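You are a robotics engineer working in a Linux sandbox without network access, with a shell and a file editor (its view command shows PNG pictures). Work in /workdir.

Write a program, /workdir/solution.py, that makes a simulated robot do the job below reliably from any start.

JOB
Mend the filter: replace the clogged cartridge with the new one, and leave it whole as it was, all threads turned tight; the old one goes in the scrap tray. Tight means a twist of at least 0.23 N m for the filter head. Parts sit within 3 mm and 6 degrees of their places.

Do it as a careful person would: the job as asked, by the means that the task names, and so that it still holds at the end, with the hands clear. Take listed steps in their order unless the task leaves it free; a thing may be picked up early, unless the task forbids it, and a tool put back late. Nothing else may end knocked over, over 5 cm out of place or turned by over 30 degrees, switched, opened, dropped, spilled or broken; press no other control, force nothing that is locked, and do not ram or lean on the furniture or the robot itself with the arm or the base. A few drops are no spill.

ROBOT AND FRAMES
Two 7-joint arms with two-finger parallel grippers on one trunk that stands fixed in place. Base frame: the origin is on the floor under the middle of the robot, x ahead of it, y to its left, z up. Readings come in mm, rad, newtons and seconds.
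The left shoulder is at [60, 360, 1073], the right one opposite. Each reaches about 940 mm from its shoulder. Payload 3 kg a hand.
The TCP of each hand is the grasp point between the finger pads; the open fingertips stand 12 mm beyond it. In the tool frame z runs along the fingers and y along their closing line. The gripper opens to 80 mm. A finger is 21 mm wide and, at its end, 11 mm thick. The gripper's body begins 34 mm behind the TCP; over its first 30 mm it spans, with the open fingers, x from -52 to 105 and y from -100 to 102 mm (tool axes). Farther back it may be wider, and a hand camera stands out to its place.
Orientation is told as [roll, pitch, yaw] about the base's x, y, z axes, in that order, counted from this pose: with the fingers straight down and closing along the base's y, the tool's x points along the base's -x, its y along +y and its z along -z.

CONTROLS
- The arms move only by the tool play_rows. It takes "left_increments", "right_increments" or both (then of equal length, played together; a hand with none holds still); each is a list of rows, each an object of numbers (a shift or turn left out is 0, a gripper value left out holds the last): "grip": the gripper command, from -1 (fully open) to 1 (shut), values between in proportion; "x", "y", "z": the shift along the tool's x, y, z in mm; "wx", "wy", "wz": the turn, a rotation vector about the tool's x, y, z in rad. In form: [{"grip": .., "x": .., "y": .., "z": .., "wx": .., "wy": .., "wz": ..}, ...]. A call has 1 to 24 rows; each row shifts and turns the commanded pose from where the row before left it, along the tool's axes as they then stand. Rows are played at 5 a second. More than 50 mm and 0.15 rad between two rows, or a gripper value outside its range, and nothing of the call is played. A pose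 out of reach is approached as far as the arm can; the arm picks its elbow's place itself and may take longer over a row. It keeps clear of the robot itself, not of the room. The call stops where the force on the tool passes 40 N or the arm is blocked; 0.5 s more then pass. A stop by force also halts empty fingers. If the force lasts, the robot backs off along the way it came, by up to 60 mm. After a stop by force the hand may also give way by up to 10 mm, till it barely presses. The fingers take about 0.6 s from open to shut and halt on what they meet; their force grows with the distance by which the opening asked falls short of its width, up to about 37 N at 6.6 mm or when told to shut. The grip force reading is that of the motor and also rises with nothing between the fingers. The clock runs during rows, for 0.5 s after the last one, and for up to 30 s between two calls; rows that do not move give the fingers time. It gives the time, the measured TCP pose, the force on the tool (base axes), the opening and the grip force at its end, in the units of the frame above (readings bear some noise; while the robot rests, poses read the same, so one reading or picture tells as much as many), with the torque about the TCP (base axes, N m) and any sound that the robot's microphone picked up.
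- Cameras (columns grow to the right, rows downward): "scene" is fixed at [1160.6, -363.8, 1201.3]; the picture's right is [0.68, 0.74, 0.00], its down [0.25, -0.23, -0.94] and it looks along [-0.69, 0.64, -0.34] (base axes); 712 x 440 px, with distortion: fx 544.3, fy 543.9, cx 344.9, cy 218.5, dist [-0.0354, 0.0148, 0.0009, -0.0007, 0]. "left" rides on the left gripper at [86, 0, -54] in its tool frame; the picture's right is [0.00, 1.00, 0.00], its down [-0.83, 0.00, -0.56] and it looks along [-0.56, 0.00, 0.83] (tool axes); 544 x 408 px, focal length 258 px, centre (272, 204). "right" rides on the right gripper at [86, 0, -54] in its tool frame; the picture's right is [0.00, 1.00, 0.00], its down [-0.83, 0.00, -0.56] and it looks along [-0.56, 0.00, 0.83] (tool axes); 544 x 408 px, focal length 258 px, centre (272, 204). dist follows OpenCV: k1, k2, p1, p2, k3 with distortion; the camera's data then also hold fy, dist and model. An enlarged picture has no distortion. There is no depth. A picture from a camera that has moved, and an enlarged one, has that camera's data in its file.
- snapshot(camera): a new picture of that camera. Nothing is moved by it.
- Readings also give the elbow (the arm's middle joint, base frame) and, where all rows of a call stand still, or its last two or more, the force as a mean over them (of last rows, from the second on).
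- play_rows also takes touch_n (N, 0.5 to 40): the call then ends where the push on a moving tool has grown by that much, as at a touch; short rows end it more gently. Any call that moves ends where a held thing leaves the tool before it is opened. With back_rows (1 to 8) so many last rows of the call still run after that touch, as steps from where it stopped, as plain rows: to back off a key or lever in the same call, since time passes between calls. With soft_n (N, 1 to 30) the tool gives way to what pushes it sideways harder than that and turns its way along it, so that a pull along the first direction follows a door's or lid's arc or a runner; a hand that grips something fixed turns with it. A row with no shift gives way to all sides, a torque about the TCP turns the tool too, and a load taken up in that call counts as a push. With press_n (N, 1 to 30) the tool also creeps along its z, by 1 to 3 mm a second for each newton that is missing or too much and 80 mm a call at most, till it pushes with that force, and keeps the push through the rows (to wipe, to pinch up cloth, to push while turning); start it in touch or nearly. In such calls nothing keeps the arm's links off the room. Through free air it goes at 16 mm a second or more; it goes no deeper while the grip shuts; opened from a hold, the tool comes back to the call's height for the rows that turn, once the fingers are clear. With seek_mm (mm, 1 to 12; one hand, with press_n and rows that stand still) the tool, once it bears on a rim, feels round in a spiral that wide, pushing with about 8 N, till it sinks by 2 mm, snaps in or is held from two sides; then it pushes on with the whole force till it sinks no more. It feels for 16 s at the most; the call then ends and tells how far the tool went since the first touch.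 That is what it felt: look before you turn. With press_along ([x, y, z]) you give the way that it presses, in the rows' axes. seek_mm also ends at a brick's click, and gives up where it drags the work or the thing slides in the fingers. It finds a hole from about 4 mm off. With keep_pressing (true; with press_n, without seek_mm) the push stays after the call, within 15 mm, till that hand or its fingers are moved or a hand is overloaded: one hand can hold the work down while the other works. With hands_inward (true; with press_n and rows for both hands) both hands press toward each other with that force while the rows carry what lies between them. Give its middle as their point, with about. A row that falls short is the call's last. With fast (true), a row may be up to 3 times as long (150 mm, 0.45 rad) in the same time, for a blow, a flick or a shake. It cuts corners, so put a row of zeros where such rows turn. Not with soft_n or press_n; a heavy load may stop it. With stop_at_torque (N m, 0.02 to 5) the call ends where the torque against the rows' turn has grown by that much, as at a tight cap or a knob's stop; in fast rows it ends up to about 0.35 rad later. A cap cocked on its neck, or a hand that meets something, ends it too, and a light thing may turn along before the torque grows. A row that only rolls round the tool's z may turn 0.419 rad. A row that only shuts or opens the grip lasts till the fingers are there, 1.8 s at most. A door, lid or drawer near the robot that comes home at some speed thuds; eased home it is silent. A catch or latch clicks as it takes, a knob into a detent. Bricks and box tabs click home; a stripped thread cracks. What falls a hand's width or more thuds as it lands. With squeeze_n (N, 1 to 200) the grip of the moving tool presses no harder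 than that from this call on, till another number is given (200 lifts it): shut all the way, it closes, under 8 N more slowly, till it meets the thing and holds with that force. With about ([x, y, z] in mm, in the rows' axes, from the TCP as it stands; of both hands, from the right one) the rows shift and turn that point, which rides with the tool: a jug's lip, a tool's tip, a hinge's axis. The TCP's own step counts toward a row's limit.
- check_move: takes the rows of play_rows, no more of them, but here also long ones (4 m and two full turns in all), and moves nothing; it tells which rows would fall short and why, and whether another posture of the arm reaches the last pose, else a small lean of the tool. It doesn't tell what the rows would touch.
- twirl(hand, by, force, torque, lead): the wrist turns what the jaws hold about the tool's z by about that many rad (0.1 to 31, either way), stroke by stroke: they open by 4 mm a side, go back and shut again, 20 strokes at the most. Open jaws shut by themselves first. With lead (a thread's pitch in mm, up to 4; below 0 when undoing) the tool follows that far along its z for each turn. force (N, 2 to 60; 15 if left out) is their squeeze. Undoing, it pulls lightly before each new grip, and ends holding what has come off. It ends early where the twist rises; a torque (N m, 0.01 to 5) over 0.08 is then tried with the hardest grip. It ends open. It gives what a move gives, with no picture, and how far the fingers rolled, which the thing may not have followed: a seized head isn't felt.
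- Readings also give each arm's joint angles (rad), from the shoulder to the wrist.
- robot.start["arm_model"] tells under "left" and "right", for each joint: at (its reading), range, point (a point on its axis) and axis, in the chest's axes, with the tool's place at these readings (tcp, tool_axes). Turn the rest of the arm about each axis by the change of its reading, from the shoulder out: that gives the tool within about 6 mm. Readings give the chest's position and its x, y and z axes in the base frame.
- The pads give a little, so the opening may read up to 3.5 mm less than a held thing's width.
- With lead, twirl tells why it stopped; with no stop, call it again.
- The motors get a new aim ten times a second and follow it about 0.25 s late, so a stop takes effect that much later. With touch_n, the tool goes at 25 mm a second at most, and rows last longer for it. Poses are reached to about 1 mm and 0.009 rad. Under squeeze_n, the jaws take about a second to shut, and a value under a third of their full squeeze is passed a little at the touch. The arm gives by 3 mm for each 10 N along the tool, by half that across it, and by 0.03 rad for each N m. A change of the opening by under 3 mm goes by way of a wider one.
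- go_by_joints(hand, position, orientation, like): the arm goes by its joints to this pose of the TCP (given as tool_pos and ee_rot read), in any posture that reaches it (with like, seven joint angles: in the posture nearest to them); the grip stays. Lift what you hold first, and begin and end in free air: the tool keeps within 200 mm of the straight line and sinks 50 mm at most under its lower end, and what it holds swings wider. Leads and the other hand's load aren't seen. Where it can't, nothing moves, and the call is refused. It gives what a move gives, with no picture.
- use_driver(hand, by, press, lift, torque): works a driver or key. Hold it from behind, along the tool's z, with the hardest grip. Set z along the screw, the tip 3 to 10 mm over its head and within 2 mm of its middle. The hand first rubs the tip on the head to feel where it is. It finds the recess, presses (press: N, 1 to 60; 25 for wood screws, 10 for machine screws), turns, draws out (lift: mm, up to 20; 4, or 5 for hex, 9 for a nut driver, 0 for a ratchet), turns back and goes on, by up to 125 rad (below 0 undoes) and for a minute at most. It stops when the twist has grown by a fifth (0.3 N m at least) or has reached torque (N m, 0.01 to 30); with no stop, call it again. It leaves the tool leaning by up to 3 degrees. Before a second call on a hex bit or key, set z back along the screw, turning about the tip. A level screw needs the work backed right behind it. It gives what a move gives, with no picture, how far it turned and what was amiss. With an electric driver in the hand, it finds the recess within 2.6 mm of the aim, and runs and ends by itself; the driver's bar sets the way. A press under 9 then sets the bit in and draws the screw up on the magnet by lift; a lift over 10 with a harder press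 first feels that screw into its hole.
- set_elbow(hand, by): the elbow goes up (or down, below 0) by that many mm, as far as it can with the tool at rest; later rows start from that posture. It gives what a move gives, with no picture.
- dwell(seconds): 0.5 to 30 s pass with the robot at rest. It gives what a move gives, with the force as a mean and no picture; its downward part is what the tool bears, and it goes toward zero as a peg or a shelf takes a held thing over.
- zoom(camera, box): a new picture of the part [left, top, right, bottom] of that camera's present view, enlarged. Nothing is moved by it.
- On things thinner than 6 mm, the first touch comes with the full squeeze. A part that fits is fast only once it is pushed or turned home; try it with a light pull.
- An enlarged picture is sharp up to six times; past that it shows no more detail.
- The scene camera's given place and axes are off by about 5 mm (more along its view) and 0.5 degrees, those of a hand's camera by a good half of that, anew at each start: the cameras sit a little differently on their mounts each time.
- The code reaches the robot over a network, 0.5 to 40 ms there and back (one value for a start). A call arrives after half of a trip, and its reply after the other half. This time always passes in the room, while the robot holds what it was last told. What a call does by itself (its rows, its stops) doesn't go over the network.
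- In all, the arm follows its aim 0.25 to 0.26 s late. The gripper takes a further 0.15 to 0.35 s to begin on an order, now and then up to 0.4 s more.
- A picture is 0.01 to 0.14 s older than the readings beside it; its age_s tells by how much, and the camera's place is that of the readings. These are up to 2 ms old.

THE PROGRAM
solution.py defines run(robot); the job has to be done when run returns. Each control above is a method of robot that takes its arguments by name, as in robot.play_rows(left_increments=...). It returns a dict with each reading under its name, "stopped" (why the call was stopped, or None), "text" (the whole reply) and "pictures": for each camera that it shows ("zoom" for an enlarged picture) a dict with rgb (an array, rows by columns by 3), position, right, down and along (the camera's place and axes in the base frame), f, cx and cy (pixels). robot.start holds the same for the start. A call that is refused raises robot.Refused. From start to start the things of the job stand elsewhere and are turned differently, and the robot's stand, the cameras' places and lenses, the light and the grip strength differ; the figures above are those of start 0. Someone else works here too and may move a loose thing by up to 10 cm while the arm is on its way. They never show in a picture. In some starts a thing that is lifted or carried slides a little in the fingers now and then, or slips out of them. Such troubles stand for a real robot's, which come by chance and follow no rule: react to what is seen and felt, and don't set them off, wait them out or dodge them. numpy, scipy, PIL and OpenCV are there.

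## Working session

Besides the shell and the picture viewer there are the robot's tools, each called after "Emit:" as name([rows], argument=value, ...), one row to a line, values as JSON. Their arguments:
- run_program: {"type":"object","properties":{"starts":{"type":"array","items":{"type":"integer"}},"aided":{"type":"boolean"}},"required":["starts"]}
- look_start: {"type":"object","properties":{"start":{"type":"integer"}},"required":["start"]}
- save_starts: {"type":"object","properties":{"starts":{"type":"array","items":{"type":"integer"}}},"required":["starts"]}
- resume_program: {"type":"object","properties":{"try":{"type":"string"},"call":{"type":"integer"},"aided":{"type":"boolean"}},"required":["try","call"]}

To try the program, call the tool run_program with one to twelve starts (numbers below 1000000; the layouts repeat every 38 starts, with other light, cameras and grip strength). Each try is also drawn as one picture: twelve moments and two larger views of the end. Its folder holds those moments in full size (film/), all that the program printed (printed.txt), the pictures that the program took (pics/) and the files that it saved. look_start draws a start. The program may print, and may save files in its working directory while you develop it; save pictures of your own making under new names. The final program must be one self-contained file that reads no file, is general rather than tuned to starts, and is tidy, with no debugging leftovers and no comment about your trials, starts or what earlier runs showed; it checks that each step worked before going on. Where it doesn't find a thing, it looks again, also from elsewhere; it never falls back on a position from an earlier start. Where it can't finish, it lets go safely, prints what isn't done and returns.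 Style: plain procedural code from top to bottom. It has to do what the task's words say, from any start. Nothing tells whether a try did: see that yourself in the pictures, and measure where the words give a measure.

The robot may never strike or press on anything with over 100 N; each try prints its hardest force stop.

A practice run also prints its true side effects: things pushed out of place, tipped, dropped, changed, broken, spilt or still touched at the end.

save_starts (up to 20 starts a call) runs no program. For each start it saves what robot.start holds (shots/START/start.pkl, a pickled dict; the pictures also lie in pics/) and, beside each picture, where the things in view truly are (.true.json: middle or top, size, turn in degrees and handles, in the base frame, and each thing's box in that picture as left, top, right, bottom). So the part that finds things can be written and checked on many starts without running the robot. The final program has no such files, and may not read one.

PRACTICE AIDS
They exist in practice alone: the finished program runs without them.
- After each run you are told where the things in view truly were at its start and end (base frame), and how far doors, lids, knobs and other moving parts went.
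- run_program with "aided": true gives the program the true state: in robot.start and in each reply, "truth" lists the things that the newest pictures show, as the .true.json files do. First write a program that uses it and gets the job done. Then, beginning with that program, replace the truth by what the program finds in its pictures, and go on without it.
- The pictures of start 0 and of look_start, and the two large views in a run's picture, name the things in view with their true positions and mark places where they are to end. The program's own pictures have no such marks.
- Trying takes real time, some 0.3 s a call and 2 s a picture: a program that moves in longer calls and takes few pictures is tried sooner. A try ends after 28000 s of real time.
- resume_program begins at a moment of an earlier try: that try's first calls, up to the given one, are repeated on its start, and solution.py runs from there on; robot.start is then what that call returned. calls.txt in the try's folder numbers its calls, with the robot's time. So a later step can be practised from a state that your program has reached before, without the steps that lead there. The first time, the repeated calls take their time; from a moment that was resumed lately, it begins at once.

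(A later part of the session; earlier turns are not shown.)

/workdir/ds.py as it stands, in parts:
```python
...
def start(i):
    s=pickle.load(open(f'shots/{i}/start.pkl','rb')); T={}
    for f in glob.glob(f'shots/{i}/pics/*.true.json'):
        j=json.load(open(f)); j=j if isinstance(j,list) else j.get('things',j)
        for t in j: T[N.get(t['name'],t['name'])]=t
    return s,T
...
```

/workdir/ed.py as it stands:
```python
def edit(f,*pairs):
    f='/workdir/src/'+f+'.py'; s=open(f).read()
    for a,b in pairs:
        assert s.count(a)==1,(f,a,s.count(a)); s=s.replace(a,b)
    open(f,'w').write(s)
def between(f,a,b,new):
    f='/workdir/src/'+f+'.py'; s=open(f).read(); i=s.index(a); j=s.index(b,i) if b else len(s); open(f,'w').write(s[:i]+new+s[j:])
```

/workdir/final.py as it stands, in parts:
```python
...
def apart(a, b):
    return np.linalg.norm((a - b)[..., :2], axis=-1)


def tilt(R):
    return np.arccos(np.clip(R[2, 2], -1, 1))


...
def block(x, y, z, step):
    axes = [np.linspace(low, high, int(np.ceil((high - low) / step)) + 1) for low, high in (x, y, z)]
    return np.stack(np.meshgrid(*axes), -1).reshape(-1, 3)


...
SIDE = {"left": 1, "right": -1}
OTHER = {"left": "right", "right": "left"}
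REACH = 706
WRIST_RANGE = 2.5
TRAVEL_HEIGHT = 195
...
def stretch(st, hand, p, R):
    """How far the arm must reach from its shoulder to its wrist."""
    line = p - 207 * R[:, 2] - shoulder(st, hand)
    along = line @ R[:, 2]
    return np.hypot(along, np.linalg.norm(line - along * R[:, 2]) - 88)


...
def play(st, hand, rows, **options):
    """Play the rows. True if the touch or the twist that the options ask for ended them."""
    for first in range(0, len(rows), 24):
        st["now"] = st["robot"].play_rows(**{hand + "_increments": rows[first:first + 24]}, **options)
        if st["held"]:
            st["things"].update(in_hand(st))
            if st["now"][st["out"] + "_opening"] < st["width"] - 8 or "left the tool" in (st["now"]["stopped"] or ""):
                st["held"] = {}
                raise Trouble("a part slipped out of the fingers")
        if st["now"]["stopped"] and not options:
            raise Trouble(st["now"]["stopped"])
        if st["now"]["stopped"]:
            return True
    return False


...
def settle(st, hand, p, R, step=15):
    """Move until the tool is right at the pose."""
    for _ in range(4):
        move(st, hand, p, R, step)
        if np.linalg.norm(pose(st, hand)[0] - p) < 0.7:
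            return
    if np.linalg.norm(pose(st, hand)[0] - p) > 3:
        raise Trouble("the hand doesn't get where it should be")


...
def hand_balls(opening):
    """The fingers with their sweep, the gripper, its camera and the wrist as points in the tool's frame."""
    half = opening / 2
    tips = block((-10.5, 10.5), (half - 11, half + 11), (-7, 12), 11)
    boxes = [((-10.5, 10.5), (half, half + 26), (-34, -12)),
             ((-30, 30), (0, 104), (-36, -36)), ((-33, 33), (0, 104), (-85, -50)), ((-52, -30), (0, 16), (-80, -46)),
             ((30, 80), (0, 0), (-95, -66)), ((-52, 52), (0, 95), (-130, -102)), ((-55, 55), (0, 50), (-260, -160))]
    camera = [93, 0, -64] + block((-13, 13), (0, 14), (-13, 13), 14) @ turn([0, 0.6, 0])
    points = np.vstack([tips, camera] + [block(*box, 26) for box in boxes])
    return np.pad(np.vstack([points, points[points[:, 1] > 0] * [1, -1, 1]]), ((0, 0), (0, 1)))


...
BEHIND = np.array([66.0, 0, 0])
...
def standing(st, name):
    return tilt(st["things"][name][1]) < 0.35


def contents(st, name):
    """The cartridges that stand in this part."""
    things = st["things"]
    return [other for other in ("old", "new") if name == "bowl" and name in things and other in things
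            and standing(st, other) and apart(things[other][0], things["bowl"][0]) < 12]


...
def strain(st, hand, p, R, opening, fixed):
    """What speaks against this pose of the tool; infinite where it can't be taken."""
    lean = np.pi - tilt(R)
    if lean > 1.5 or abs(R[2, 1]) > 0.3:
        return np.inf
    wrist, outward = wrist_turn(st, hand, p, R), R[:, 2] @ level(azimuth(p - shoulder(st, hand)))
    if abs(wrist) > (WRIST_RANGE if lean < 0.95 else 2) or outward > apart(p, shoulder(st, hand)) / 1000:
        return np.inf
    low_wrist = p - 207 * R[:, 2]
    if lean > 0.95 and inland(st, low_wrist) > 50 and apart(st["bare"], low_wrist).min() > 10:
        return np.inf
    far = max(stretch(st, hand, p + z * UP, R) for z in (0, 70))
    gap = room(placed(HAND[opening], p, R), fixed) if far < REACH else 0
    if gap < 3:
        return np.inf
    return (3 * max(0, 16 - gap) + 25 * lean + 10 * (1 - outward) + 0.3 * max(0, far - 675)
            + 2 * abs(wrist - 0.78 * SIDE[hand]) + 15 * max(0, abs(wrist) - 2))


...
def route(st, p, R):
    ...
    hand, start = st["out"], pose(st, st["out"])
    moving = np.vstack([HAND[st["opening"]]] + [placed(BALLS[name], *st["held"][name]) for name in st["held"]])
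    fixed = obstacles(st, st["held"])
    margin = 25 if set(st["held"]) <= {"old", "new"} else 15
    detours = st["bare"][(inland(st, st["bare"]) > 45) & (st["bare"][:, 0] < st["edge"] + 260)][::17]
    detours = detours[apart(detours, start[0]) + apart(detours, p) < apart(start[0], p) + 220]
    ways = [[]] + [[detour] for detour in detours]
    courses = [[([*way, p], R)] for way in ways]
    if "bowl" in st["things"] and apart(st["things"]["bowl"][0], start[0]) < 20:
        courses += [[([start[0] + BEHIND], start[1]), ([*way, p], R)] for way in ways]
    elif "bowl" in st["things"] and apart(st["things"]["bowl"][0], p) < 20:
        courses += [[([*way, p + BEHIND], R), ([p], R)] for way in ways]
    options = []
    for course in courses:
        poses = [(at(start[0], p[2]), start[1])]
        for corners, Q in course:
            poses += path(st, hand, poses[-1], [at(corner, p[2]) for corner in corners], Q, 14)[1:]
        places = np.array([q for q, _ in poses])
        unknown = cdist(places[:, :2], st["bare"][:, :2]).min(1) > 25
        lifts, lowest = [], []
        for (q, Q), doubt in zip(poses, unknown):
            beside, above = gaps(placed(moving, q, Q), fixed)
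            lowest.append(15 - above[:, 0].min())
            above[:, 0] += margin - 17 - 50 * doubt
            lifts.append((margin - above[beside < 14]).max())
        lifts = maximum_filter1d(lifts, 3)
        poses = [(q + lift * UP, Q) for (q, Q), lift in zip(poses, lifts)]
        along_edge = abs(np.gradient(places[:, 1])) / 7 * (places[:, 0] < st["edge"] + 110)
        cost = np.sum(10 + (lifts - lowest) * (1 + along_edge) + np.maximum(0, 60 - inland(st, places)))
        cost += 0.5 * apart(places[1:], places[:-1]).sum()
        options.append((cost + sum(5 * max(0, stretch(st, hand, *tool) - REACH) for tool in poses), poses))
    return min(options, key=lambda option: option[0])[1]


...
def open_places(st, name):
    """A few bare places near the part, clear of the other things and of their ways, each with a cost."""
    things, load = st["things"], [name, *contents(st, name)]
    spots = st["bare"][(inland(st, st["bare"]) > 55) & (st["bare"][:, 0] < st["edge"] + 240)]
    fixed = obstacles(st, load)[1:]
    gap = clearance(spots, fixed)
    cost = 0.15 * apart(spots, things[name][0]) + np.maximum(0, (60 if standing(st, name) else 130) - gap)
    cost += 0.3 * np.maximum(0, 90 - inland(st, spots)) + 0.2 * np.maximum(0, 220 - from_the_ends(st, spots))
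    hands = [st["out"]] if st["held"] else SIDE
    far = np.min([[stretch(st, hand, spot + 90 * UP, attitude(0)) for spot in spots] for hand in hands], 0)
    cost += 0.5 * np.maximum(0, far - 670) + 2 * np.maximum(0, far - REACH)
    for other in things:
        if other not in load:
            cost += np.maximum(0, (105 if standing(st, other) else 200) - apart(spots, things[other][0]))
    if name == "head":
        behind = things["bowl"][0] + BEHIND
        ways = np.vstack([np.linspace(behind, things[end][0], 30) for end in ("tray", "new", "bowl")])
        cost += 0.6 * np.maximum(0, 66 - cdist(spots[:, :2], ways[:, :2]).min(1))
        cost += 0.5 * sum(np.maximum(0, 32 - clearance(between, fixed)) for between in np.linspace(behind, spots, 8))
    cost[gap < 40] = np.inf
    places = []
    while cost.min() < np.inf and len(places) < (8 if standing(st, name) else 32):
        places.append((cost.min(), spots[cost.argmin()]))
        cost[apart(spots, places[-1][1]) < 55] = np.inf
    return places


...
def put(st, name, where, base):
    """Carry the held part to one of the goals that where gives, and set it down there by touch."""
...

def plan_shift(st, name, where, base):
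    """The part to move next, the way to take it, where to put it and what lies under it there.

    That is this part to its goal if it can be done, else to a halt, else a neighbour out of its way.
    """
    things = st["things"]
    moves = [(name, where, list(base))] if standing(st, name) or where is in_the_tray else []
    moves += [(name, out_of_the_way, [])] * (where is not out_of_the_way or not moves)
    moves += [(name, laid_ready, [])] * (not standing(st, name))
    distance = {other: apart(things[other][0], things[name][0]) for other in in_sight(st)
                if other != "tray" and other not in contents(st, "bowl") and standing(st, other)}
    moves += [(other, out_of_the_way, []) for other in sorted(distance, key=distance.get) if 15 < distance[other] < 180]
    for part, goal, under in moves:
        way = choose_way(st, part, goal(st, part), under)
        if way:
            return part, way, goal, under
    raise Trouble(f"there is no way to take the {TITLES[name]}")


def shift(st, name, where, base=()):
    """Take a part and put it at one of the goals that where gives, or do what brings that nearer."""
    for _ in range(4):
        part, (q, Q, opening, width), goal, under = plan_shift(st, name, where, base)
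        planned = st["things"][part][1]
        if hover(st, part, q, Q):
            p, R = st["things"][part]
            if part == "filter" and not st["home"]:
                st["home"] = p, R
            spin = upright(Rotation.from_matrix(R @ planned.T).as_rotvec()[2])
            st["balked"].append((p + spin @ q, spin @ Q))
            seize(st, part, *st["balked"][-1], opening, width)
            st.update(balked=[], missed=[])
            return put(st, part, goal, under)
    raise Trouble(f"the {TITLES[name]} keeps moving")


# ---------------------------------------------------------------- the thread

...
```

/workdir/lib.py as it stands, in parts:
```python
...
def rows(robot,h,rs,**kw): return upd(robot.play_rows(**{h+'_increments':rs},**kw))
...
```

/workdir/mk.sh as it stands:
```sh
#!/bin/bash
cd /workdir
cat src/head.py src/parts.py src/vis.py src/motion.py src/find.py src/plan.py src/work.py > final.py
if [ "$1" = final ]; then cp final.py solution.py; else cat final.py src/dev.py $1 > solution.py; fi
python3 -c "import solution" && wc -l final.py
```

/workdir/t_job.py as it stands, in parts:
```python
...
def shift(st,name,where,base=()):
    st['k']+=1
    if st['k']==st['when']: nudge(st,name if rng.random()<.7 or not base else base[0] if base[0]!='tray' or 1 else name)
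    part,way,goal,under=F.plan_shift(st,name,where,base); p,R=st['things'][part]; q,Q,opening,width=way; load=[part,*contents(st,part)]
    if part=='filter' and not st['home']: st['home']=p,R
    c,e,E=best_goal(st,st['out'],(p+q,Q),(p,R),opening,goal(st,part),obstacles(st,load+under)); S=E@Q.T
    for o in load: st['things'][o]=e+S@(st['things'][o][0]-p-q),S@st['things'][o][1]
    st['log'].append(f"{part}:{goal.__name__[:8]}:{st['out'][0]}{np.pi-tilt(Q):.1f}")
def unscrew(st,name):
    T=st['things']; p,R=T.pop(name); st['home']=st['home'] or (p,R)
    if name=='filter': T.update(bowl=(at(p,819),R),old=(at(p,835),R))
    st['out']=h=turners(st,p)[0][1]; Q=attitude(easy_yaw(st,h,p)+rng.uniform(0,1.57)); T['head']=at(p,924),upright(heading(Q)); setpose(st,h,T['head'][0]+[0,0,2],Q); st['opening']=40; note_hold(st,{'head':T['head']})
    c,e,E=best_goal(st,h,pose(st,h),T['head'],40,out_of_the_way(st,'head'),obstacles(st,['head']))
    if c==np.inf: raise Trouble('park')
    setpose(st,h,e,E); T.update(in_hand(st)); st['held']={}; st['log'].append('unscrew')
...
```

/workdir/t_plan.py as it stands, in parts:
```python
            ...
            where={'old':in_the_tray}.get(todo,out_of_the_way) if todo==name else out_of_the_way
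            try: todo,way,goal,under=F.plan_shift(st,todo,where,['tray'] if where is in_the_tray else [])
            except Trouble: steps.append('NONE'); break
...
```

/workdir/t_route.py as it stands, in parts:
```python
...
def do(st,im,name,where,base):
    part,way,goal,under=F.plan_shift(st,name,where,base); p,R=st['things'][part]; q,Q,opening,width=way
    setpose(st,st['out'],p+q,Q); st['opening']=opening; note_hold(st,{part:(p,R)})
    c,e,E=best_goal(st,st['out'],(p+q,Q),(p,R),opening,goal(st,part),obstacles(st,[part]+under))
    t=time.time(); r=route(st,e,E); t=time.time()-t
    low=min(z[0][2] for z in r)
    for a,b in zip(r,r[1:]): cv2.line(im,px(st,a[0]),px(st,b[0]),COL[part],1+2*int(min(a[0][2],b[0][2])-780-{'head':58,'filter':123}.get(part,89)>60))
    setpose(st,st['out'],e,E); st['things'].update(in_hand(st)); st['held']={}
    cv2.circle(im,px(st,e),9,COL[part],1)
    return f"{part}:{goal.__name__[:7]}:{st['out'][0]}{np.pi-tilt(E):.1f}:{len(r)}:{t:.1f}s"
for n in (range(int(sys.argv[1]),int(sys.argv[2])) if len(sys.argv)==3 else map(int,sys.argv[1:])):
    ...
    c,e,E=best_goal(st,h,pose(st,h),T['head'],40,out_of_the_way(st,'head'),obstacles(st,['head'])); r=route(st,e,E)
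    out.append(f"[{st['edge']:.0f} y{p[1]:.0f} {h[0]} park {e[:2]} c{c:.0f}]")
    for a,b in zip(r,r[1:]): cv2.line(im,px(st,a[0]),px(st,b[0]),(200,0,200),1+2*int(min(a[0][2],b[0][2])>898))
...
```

```bash
cd /workdir && cp -r src src_bak5 && python3 - <<'E'
from ed import *
edit('motion',
('''    """Play the rows. True if the touch or the twist that the options ask for ended them."""''',
 '''    """Play the rows, up to the first that is out of reach. True if a touch or twist asked for ended them."""'''),
('''        if st["now"]["stopped"]:
            return True
    return False
''','''        if st["now"]["stopped"] or "out of reach" in st["now"]["text"]:
            return bool(st["now"]["stopped"])
    return False
'''),
('''REACH = 706
''','''REACH, FULL_REACH = 706, 713
'''))
edit('plan',
('block((-13, 13), (0, 14), (-13, 13), 14)','block((-13, 13), (0, 23), (-13, 13), 14)'),
('if far < REACH else 0','if far < FULL_REACH else 0'),
('''    return (3 * max(0, 16 - gap) + 25 * lean + 10 * (1 - outward) + 0.3 * max(0, far - 675)
            + 2 * abs(wrist - 0.78 * SIDE[hand]) + 15 * max(0, abs(wrist) - 2))''',
'''    return (3 * max(0, 16 - gap) + 25 * lean + 10 * (1 - outward) + 0.3 * max(0, far - 675)
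            + 10 * max(0, far - REACH) + 2 * abs(wrist - 0.78 * SIDE[hand]) + 15 * max(0, abs(wrist) - 2))'''),
('''    if "bowl" in st["things"] and apart(st["things"]["bowl"][0], start[0]) < 20:
        courses += [[([start[0] + BEHIND], start[1]), ([*way, p], R)] for way in ways]
    elif "bowl" in st["things"] and apart(st["things"]["bowl"][0], p) < 20:
        courses += [[([*way, p + BEHIND], R), ([p], R)] for way in ways]
''','''    inward = list(product(ways, (BEHIND, BEHIND + [-15, 45 * SIDE[hand], 0])))
    if "bowl" in st["things"] and apart(st["things"]["bowl"][0], start[0]) < 20:
        courses += [[([start[0] + step], start[1]), ([*way, p], R)] for way, step in inward]
    elif "bowl" in st["things"] and apart(st["things"]["bowl"][0], p) < 20:
        courses += [[([*way, p + step], R), ([p], R)] for way, step in inward]
'''),
('''        cost += 0.5 * apart(places[1:], places[:-1]).sum()
        options.append((cost + sum(5 * max(0, stretch(st, hand, *tool) - REACH) for tool in poses), poses))
''','''        far = np.array([stretch(st, hand, *tool) for tool in poses])
        cost += np.sum(5 * np.maximum(0, far - REACH) + 300 * np.maximum(0, far - FULL_REACH))
        options.append((cost + 0.5 * apart(places[1:], places[:-1]).sum(), poses))
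'''),
('''        cost += 0.6 * np.maximum(0, 66 - cdist(spots[:, :2], ways[:, :2]).min(1))
''','''        cost += 0.6 * np.maximum(0, 66 - cdist(spots[:, :2], ways[:, :2]).min(1))
        cost += 0.6 * np.maximum(0, 135 - apart(spots, things["tray"][0]))
'''))
edit('work',
('def plan_shift(st, name, where, base):','def plan_shift(st, name, where, base, cleared):'),
('''                if other != "tray" and other not in contents(st, "bowl") and standing(st, other)}''',
 '''                if other not in ["tray", *cleared, *contents(st, "bowl")] and standing(st, other)}'''),
('''    for _ in range(4):
        part, (q, Q, opening, width), goal, under = plan_shift(st, name, where, base)
''','''    cleared = []
    for _ in range(6):
        part, (q, Q, opening, width), goal, under = plan_shift(st, name, where, base, cleared)
'''),
('''            return put(st, part, goal, under)
''','''            put(st, part, goal, under)
            if part == name:
                return
            cleared.append(part)
'''))
E
./mk.sh && sed -i 's/F.plan_shift(st,name,where,base)/F.plan_shift(st,name,where,base,[])/' t_job.py t_route.py && sed -i "s/F.plan_shift(st,todo,where,\['tray'\] if where is in_the_tray else \[\])/F.plan_shift(st,todo,where,['tray'] if where is in_the_tray else [],[])/" t_plan.py && python3 - <<'E'
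import re
s=open('/workdir/t_route.py').read()
s=s.replace('''return f"{part}:{goal.__name__[:7]}:{st['out'][0]}{np.pi-tilt(E):.1f}:{len(r)}:{t:.1f}s"''','''return f"{part}:{goal.__name__[:7]}:{st['out'][0]}{np.pi-tilt(E):.1f}:{len(r)}:{t:.1f}s:{max(stretch(st,st['out'],*z) for z in r):.0f}"''')
s=s.replace('''park {e[:2]} c{c:.0f}]")''','''park {e[:2]} c{c:.0f} {max(stretch(st,st['out'],*z) for z in r):.0f}]")''')
open('/workdir/t_route.py','w').write(s)
E
nproc; (python3 t_route.py 0 19 > v/ra.txt &  python3 t_route.py 19 38 > v/rb.txt; wait); cat v/ra.txt v/rb.txt
```

```text
1474 final.py
2
0 filter:at_the_:l0.0:13:0.4s:533 [583 y120 r park [ 643. -130.] c176 715] old:in_the_:r0.0:15:1.6s:706 new:in_the_:l0.0:23:3.1s:664 head:on_the_:l0.0:19:2.1s:674
1 filter:at_the_:l0.0:12:0.6s:673 [583 y40 l park [703. 120.] c37 675] old:in_the_:r0.0:19:2.4s:677 new:in_the_:l0.5:18:2.7s:690 head:on_the_:l0.0:13:1.2s:636
2 filter:at_the_:l0.0:7:0.2s:569 [483 y-40 r park [603.  40.] c38 646] old:in_the_:r0.0:19:2.1s:547 new:in_the_:r0.0:17:2.2s:628 head:on_the_:r0.0:17:1.3s:624
3 filter:at_the_:l0.0:10:0.3s:577 [533 y100 l park [653. 180.] c36 578] old:in_the_:l0.0:21:2.6s:684 new:in_the_:l0.0:12:1.2s:620 head:on_the_:l0.0:12:1.1s:561
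4 filter:at_the_:l0.0:22:1.2s:623 [483 y-90 r park [663. -30.] c44 599] old:in_the_:r0.0:19:2.2s:578 new:in_the_:l0.0:35:5.9s:621 head:on_the_:r0.0:14:2.3s:599
5 filter:at_the_:l0.0:7:0.3s:621 [633 y70 l park [723. 170.] c38 673] old:in_the_:r0.0:13:2.1s:694 new:in_the_:l0.2:19:3.0s:671 head:on_the_:l0.0:18:1.2s:672
6 filter:at_the_:l0.0:5:0.2s:466 [533 y190 r park [763.   0.] c132 703] old:in_the_:r0.0:14:1.3s:704 new:in_the_:l0.0:12:1.6s:547 head:on_the_:l0.0:27:3.4s:702
7 filter:at_the_:l0.0:22:0.9s:710 [633 y30 l park [793. 170.] c50 692] old:in_the_:r0.0:13:1.3s:709 new:in_the_:l0.0:15:0.7s:682 head:on_the_:l0.0:17:1.7s:680
8 filter:at_the_:l0.0:7:0.2s:501 [533 y150 r park [713.  60.] c60 703] old:in_the_:r0.0:22:2.1s:697 new:in_the_:r0.0:15:0.9s:697 head:on_the_:r0.0:15:1.6s:703
9 filter:at_the_:l0.0:11:0.4s:640 [633 y40 l park [753. 120.] c39 703] old:in_the_:r0.0:18:1.7s:714 new:in_the_:l0.5:19:2.2s:701 head:on_the_:l0.0:14:1.2s:687
10 filter:at_the_:r0.0:6:0.2s:672 [633 y40 l park [753. 120.] c38 706] old:in_the_:r0.0:25:3.2s:714 new:in_the_:r0.6:17:2.1s:697 head:on_the_:l0.0:13:2.2s:682
11 filter:at_the_:l0.2:28:1.3s:707 [683 y-100 r park [ 793. -190.] c60 701] old:in_the_:r0.2:20:2.2s:706 new:in_the_:l0.8:20:2.9s:702 head:on_the_:r0.0:14:1.5s:708
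12 filter:at_the_:l0.0:14:0.4s:496 [533 y100 l park [613. 200.] c45 561] old:in_the_:l0.0:14:1.7s:632 new:in_the_:l0.0:24:2.6s:595 head:on_the_:l0.0:15:0.9s:561
13 filter:at_the_:r0.0:5:0.1s:617 [633 y-30 r park [ 693. -140.] c52 696] old:in_the_:r0.2:15:2.0s:674 new:in_the_:l0.0:18:1.3s:709 head:on_the_:r0.0:16:1.0s:680
14 filter:at_the_:l0.0:8:0.3s:632 [583 y70 l park [703. 150.] c36 668] old:in_the_:l0.0:16:1.5s:691 new:in_the_:l0.2:14:1.9s:670 head:on_the_:l0.0:13:1.3s:627
15 filter:at_the_:l0.0:4:0.2s:606 [583 y40 l park [703. 120.] c32 637] old:in_the_:r0.0:21:2.9s:672 new:in_the_:r0.0:15:2.0s:690 head:on_the_:l0.0:13:1.4s:637
16 filter:at_the_:l0.0:13:0.5s:508 [533 y100 l park [613. 200.] c45 561] old:in_the_:l0.0:12:1.5s:624 new:in_the_:l0.0:22:2.9s:582 head:on_the_:l0.0:16:1.1s:561
17 filter:at_the_:r0.0:8:0.3s:674 [533 y70 l park [623. 170.] c37 617] old:in_the_:l0.0:16:1.6s:649 new:in_the_:l0.0:18:2.2s:641 head:on_the_:l0.0:15:1.3s:582
18 filter:at_the_:l0.0:9:0.3s:637 [583 y120 r park [763. -40.] c72 706] old:in_the_:r0.0:26:4.0s:696 new:in_the_:r0.0:13:1.0s:705 head:on_the_:r0.0:18:2.1s:706
19 filter:at_the_:l0.0:15:0.4s:612 [583 y120 r park [ 643. -130.] c176 715] old:in_the_:r0.0:15:1.5s:706 new:in_the_:l0.0:20:2.1s:601 head:on_the_:r0.0:30:2.1s:715
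20 filter:at_the_:l0.3:19:0.7s:672 [533 y130 r park [683. 110.] c104 692] old:in_the_:r0.0:15:1.7s:678 new:in_the_:l0.0:15:2.0s:614 head:on_the_:l0.0:23:1.6s:583
21 filter:at_the_:l0.0:14:0.5s:660 [483 y-30 r park [693.  20.] c47 651] old:in_the_:r0.0:16:1.6s:552 new:in_the_:r0.0:14:1.3s:598 head:on_the_:r0.0:14:1.6s:651
22 filter:at_the_:l0.0:7:0.3s:606 [633 y60 l park [723. 160.] c36 683] old:in_the_:r0.2:16:1.8s:673 new:in_the_:l0.5:18:2.4s:680 head:on_the_:l0.0:16:1.1s:683
23 filter:at_the_:l0.0:10:0.3s:534 [583 y150 r park [ 783. -110.] c154 702] old:in_the_:r0.0:11:1.7s:704 new:in_the_:l0.2:17:2.6s:656 head:on_the_:r0.0:24:3.6s:707
24 filter:at_the_:l0.0:14:0.8s:593 [483 y160 r park [683. 120.] c70 699] old:in_the_:r0.0:21:2.8s:667 new:in_the_:r0.0:20:1.0s:667 head:on_the_:r0.0:14:1.5s:699
25 filter:at_the_:l0.0:20:0.6s:694 [633 y60 l park [803. 190.] c67 701] old:in_the_:l0.3:12:1.4s:661 new:in_the_:l0.0:13:0.7s:669 head:on_the_:l0.0:17:2.0s:684
26 filter:at_the_:l0.0:16:0.7s:674 [583 y-40 r park [ 643. -150.] c82 655] old:in_the_:r0.0:11:1.4s:692 new:in_the_:r0.0:18:1.1s:699 head:on_the_:r0.0:17:0.7s:631
27 filter:at_the_:l0.0:11:0.4s:656 [583 y120 r park [ 643. -130.] c178 715] old:in_the_:r0.0:15:1.5s:706 new:in_the_:l0.0:13:1.5s:634 head:on_the_:r0.3:30:1.9s:677
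28 filter:at_the_:l0.0:13:0.4s:687 [583 y60 l park [783. 130.] c48 671] old:in_the_:r0.0:15:1.5s:683 new:in_the_:l0.0:12:0.8s:624 head:on_the_:l0.0:15:1.6s:671
29 filter:at_the_:l0.0:10:0.3s:603 [483 y-40 r park [653.   0.] c46 606] old:in_the_:r0.0:15:1.7s:547 new:in_the_:r0.0:19:1.2s:613 head:on_the_:l0.0:20:1.4s:613
30 filter:at_the_:l0.0:9:0.4s:654 [633 y70 l park [793. 150.] c53 675] old:in_the_:r0.0:13:3.1s:694 new:in_the_:l0.0:22:2.8s:665 head:on_the_:l0.0:13:1.7s:675
31 filter:at_the_:l0.0:10:0.4s:589 [533 y100 l park [653. 180.] c38 618] old:in_the_:l0.0:25:2.5s:679 new:in_the_:l0.0:12:1.0s:584 head:on_the_:l0.0:13:1.1s:561
32 filter:at_the_:l0.0:6:0.2s:570 [583 y170 r park [793. -70.] c104 710] old:in_the_:l0.0:20:2.0s:631 new:in_the_:l0.2:17:2.2s:668 head:on_the_:r0.0:23:3.7s:709
33 filter:at_the_:l0.0:21:0.8s:642 [583 y-30 r park [753. -60.] c61 667] old:in_the_:r0.0:16:1.3s:663 new:in_the_:l0.0:16:1.8s:666 head:on_the_:l0.2:16:1.4s:691
34 filter:at_the_:r0.0:4:0.1s:663 [683 y-60 r park [ 813. -110.] c145 713] old:in_the_:r0.0:16:1.5s:707 new:in_the_:r0.3:13:1.4s:673 bowl:out_of_:r0.0:8:1.4s:698
35 filter:at_the_:l0.2:12:0.7s:689 [583 y-30 r park [673.  70.] c39 670] old:in_the_:r0.0:16:2.8s:637 new:in_the_:l0.2:23:3.7s:678 head:on_the_:l0.0:15:1.2s:664
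36 filter:at_the_:l0.0:17:0.6s:665 [533 y190 r park [763. -60.] c104 709] old:in_the_:r0.0:18:1.7s:710 new:in_the_:l0.0:9:1.1s:533 head:on_the_:l0.2:34:4.9s:683
37 filter:at_the_:l0.2:14:0.4s:664 [583 y70 l park [673. 170.] c33 627] old:in_the_:r0.0:16:1.4s:688 new:in_the_:l0.2:20:2.2s:669 head:on_the_:l0.0:15:1.0s:627
```

```bash
cd /workdir && python3 - <<'E'
import cv2,numpy as np
a=cv2.imread('v/r0.png'); b=cv2.imread('v/r19.png'); cv2.imwrite('v/rall.png',np.vstack([a,b])); print(a.shape)
E
```

```text
(1000, 1600, 3)
```

View /workdir/v/rall.png

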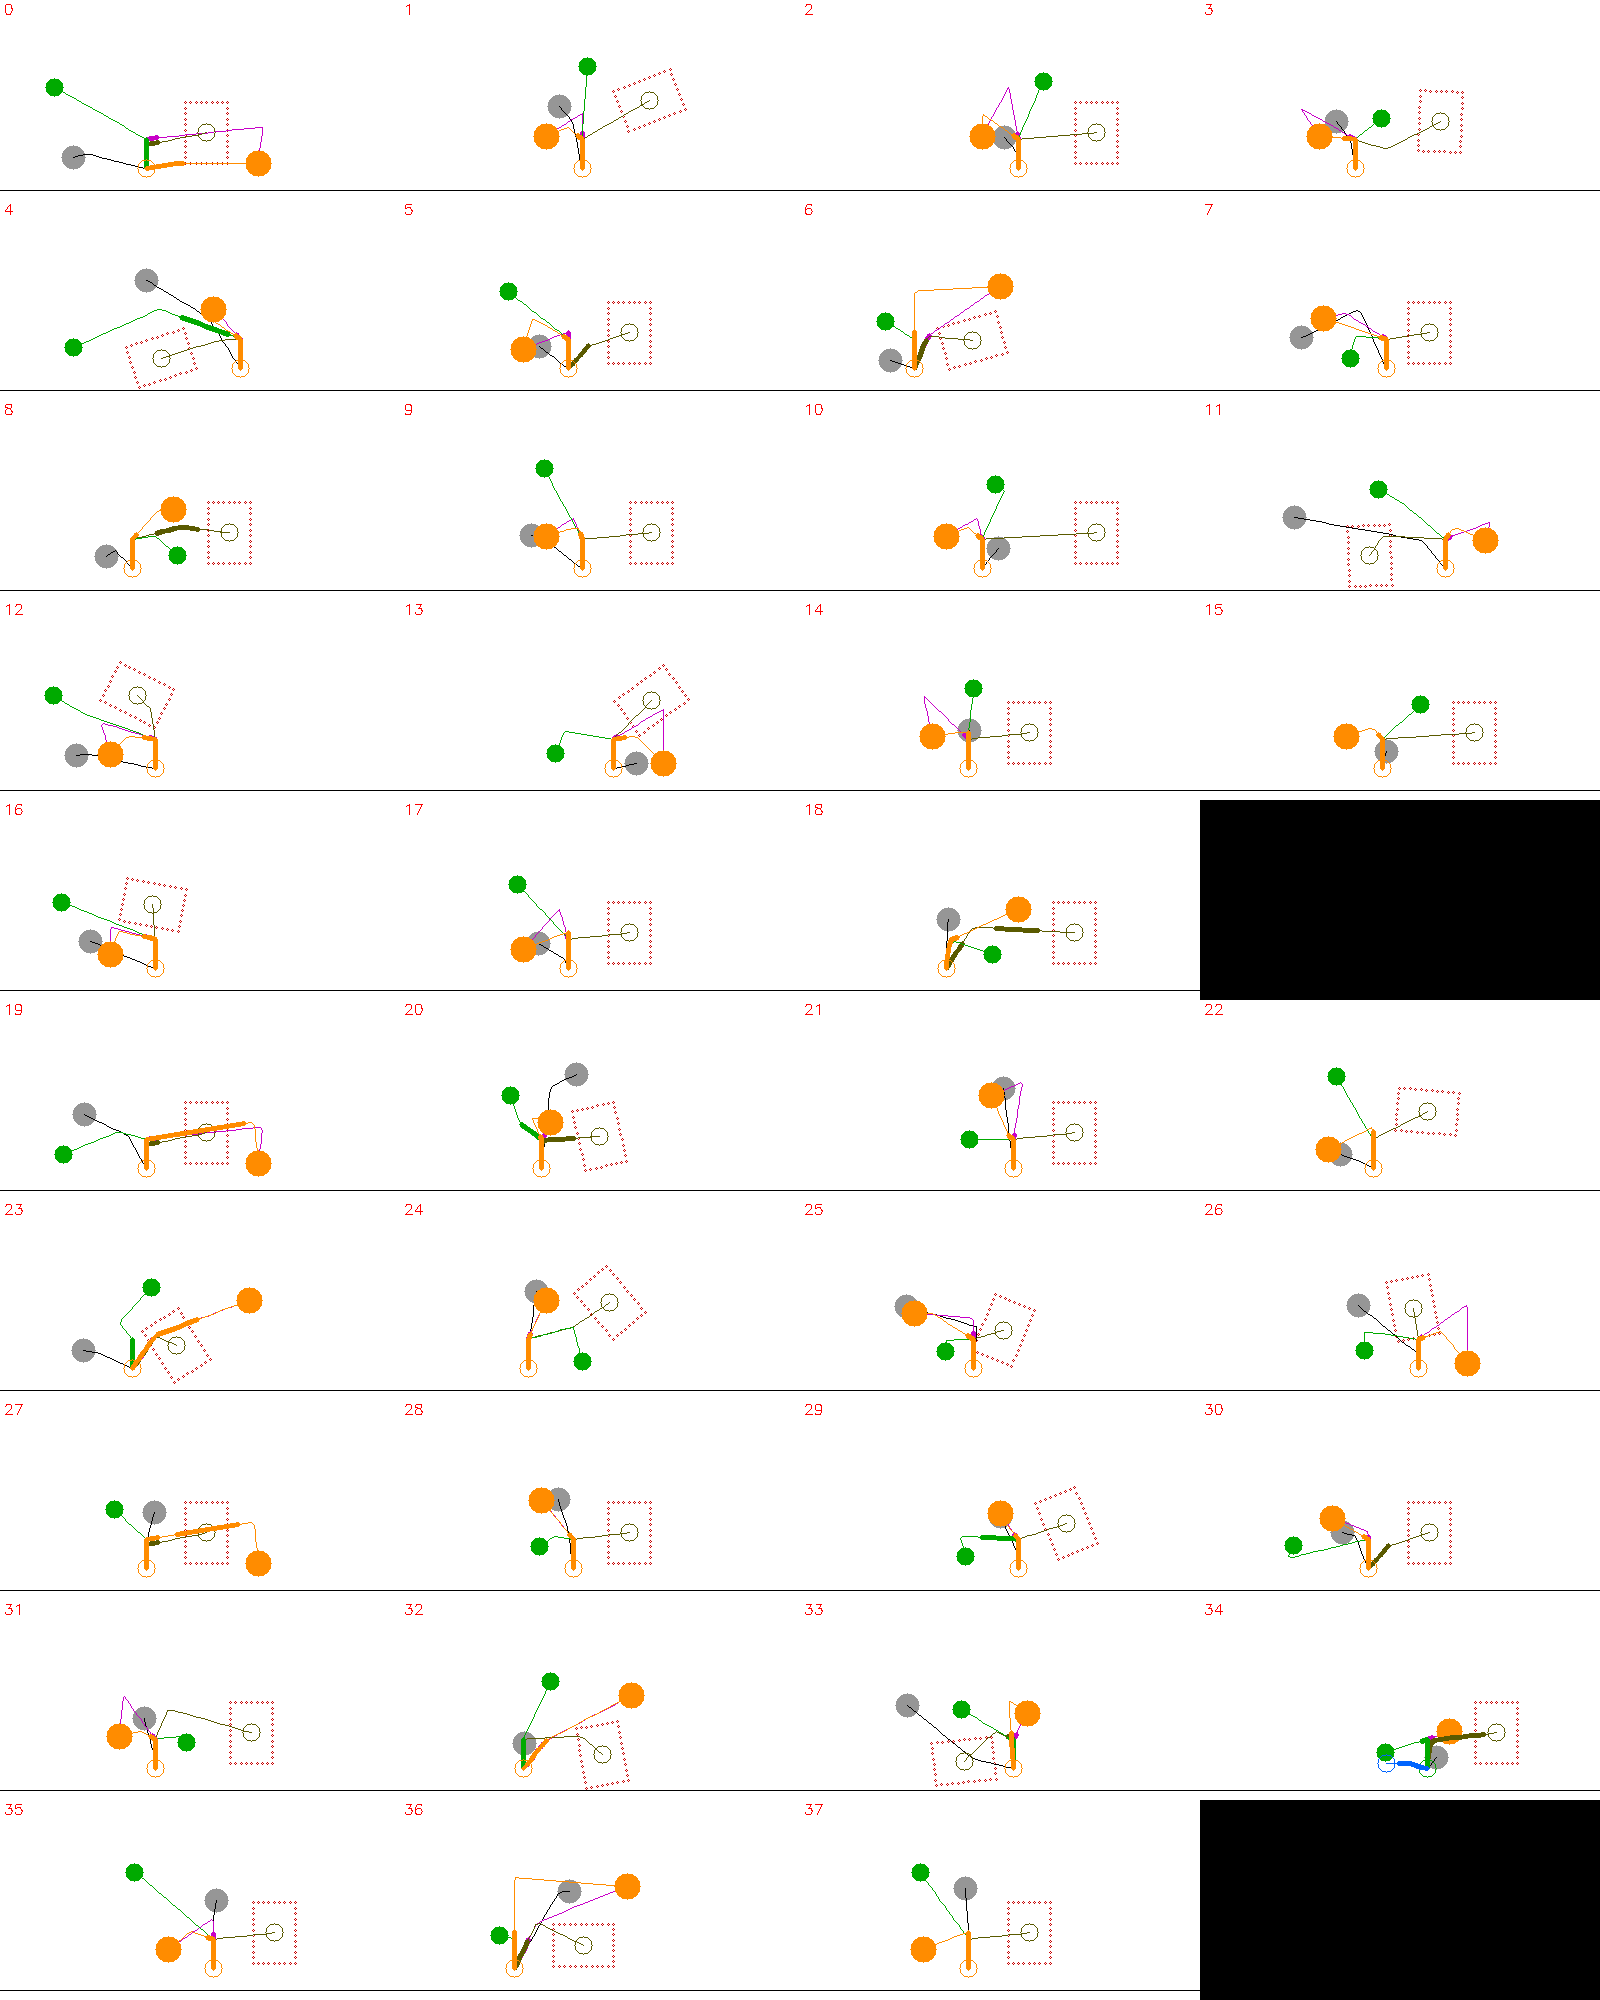

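```bash
cd /workdir && python3 - <<'E'
from ed import *
edit('plan',('''        cost += 0.6 * np.maximum(0, 135 - apart(spots, things["tray"][0]))
''','''        cost += 4 * np.maximum(0, 128 - apart(spots, things["tray"][0]))
'''))
s=open('t_job.py').read()
a=s.index("    part,way,goal,under=F.plan_shift"); b=s.index("def unscrew")
body=s[a:b]
s=s[:a]+"    cleared=[]\n    while True:\n"+''.join('    '+l+'\n' for l in body.replace('base,[])','base,cleared)').splitlines())+"        if part==name: return\n        cleared.append(part)\n"+s[b:]
open('t_job.py','w').write(s)
E
./mk.sh; (python3 t_route.py 0 19 > v/ra.txt &  python3 t_route.py 19 38 > v/rb.txt; wait); cat v/ra.txt v/rb.txt | awk '{print $1,$3,$4,$5,$6,$7,$8,$9,$10,$11,$12,$13,$14}' | grep -E "c[0-9]{3}|out_of"; (time python3 t_job.py 1 3 > v/j1.txt & python3 t_job.py 2 3 > v/j2.txt; wait); cat v/j1.txt v/j2.txt | cut -c1-420
```

```text
1474 final.py
0 [583 y120 r park [ 643. -130.] c174 715] old:in_the_:r0.0:15:2.7s:706 new:in_the_:l0.0:23:4.3s:664 head:on_the_:l0.0:19:2.9s:674
6 [533 y190 r park [763. -50.] c141 703] old:in_the_:r0.0:14:2.0s:704 new:in_the_:l0.0:12:2.1s:547 head:on_the_:r0.0:24:4.9s:703 
19 [583 y120 r park [ 643. -130.] c175 715] old:in_the_:r0.0:15:2.7s:706 new:in_the_:l0.0:20:2.4s:601 head:on_the_:r0.0:30:3.2s:715
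20 [533 y130 r park [593. 230.] c109 714] old:in_the_:r0.0:16:2.9s:684 new:in_the_:l0.0:15:3.4s:614 head:on_the_:l0.0:18:1.5s:558 
23 [583 y150 r park [ 783. -110.] c154 702] old:in_the_:r0.0:11:1.7s:704 new:in_the_:l0.2:17:3.0s:656 head:on_the_:r0.0:24:4.8s:707
27 [583 y120 r park [ 643. -130.] c177 715] old:in_the_:r0.0:15:2.7s:706 new:in_the_:l0.0:13:2.5s:634 head:on_the_:r0.3:30:3.5s:677
32 [583 y170 r park [793. -70.] c104 710] old:in_the_:l0.0:20:2.6s:631 new:in_the_:l0.2:17:2.8s:668 head:on_the_:r0.0:23:5.1s:709 
34 [683 y-60 r park [ 743. -330.] c164 713] old:in_the_:r0.0:16:2.5s:707 new:in_the_:r0.3:13:1.8s:673 head:on_the_:r0.0:31:3.3s:713
Still running in the background as job /tmp/bash_jobs.1000/3f8d8fdc2eee (pid 7055).
```

```bash
cd /workdir && cat v/j1.txt v/j2.txt | cut -c1-520
```

```text
4 long ['filter:at_the_e:l0.0', 'unscrew', 'old:in_the_t:r0.0', 'new:in_the_b:l0.0', 'MOVED bowl [573. -62.]', 'head:on_the_b:l0.0', 'head:out_of_t:l0.0', 'bowl:at_the_e:l0.0', 'head:on_the_b:r0.0', 'screw', 'filter:back_hom:l0.0']
10 long ['filter:at_the_e:r0.0', 'unscrew', 'old:in_the_t:r0.0', 'new:in_the_b:r0.6', 'MOVED bowl [730. -10.]', 'head:on_the_b:l0.0', 'head:out_of_t:l0.0', 'bowl:at_the_e:l0.0', 'head:on_the_b:l0.0', 'screw', 'filter:back_hom:l0.0']
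11 long ['filter:at_the_e:l0.2', 'unscrew', 'old:in_the_t:r0.2', 'new:in_the_b:l0.8', 'MOVED bowl [766. -38.]', 'head:on_the_b:r0.0', 'head:out_of_t:r0.0', 'bowl:at_the_e:r0.0', 'head:on_the_b:r0.3', 'screw', 'filter:back_hom:l0.3']
35 long ['filter:at_the_e:l0.2', 'unscrew', 'old:in_the_t:r0.0', 'new:in_the_b:l0.2', 'MOVED bowl [676. -27.]', 'head:on_the_b:l0.0', 'head:out_of_t:l0.0', 'bowl:at_the_e:l0.0', 'head:on_the_b:l0.2', 'screw', 'filter:back_hom:l0.2']
Counter({7: 106, 10: 4, 8: 4})
9 long ['filter:at_the_e:l0.0', 'unscrew', 'old:in_the_t:r0.0', 'new:in_the_b:l0.5', 'MOVED bowl [764.  31.]', 'head:on_the_b:l0.0', 'head:out_of_t:l0.0', 'bowl:at_the_e:l0.0', 'head:on_the_b:l0.0', 'screw', 'filter:back_hom:l0.0']
10 long ['filter:at_the_e:r0.0', 'unscrew', 'old:in_the_t:r0.0', 'new:in_the_b:r0.6', 'MOVED bowl [696. -14.]', 'head:on_the_b:l0.0', 'head:out_of_t:l0.0', 'bowl:at_the_e:l0.0', 'head:on_the_b:l0.0', 'screw', 'filter:back_hom:l0.0']
32 long ['filter:at_the_e:l0.0', 'unscrew', 'old:in_the_t:l0.0', 'new:in_the_b:l0.2', 'MOVED bowl [628. 262.]', 'head:on_the_b:l0.5', 'head:out_of_t:l0.0', 'bowl:at_the_e:l0.0', 'head:on_the_b:l0.0', 'screw', 'filter:back_hom:l0.0']
37 long ['filter:at_the_e:l0.2', 'unscrew', 'old:in_the_t:r0.0', 'new:in_the_b:l0.2', 'MOVED bowl [671.  38.]', 'head:on_the_b:l0.2', 'head:out_of_t:l0.0', 'bowl:at_the_e:l0.0', 'head:on_the_b:l0.0', 'screw', 'filter:back_hom:l0.2']
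Counter({7: 106, 8: 4, 10: 4})
```

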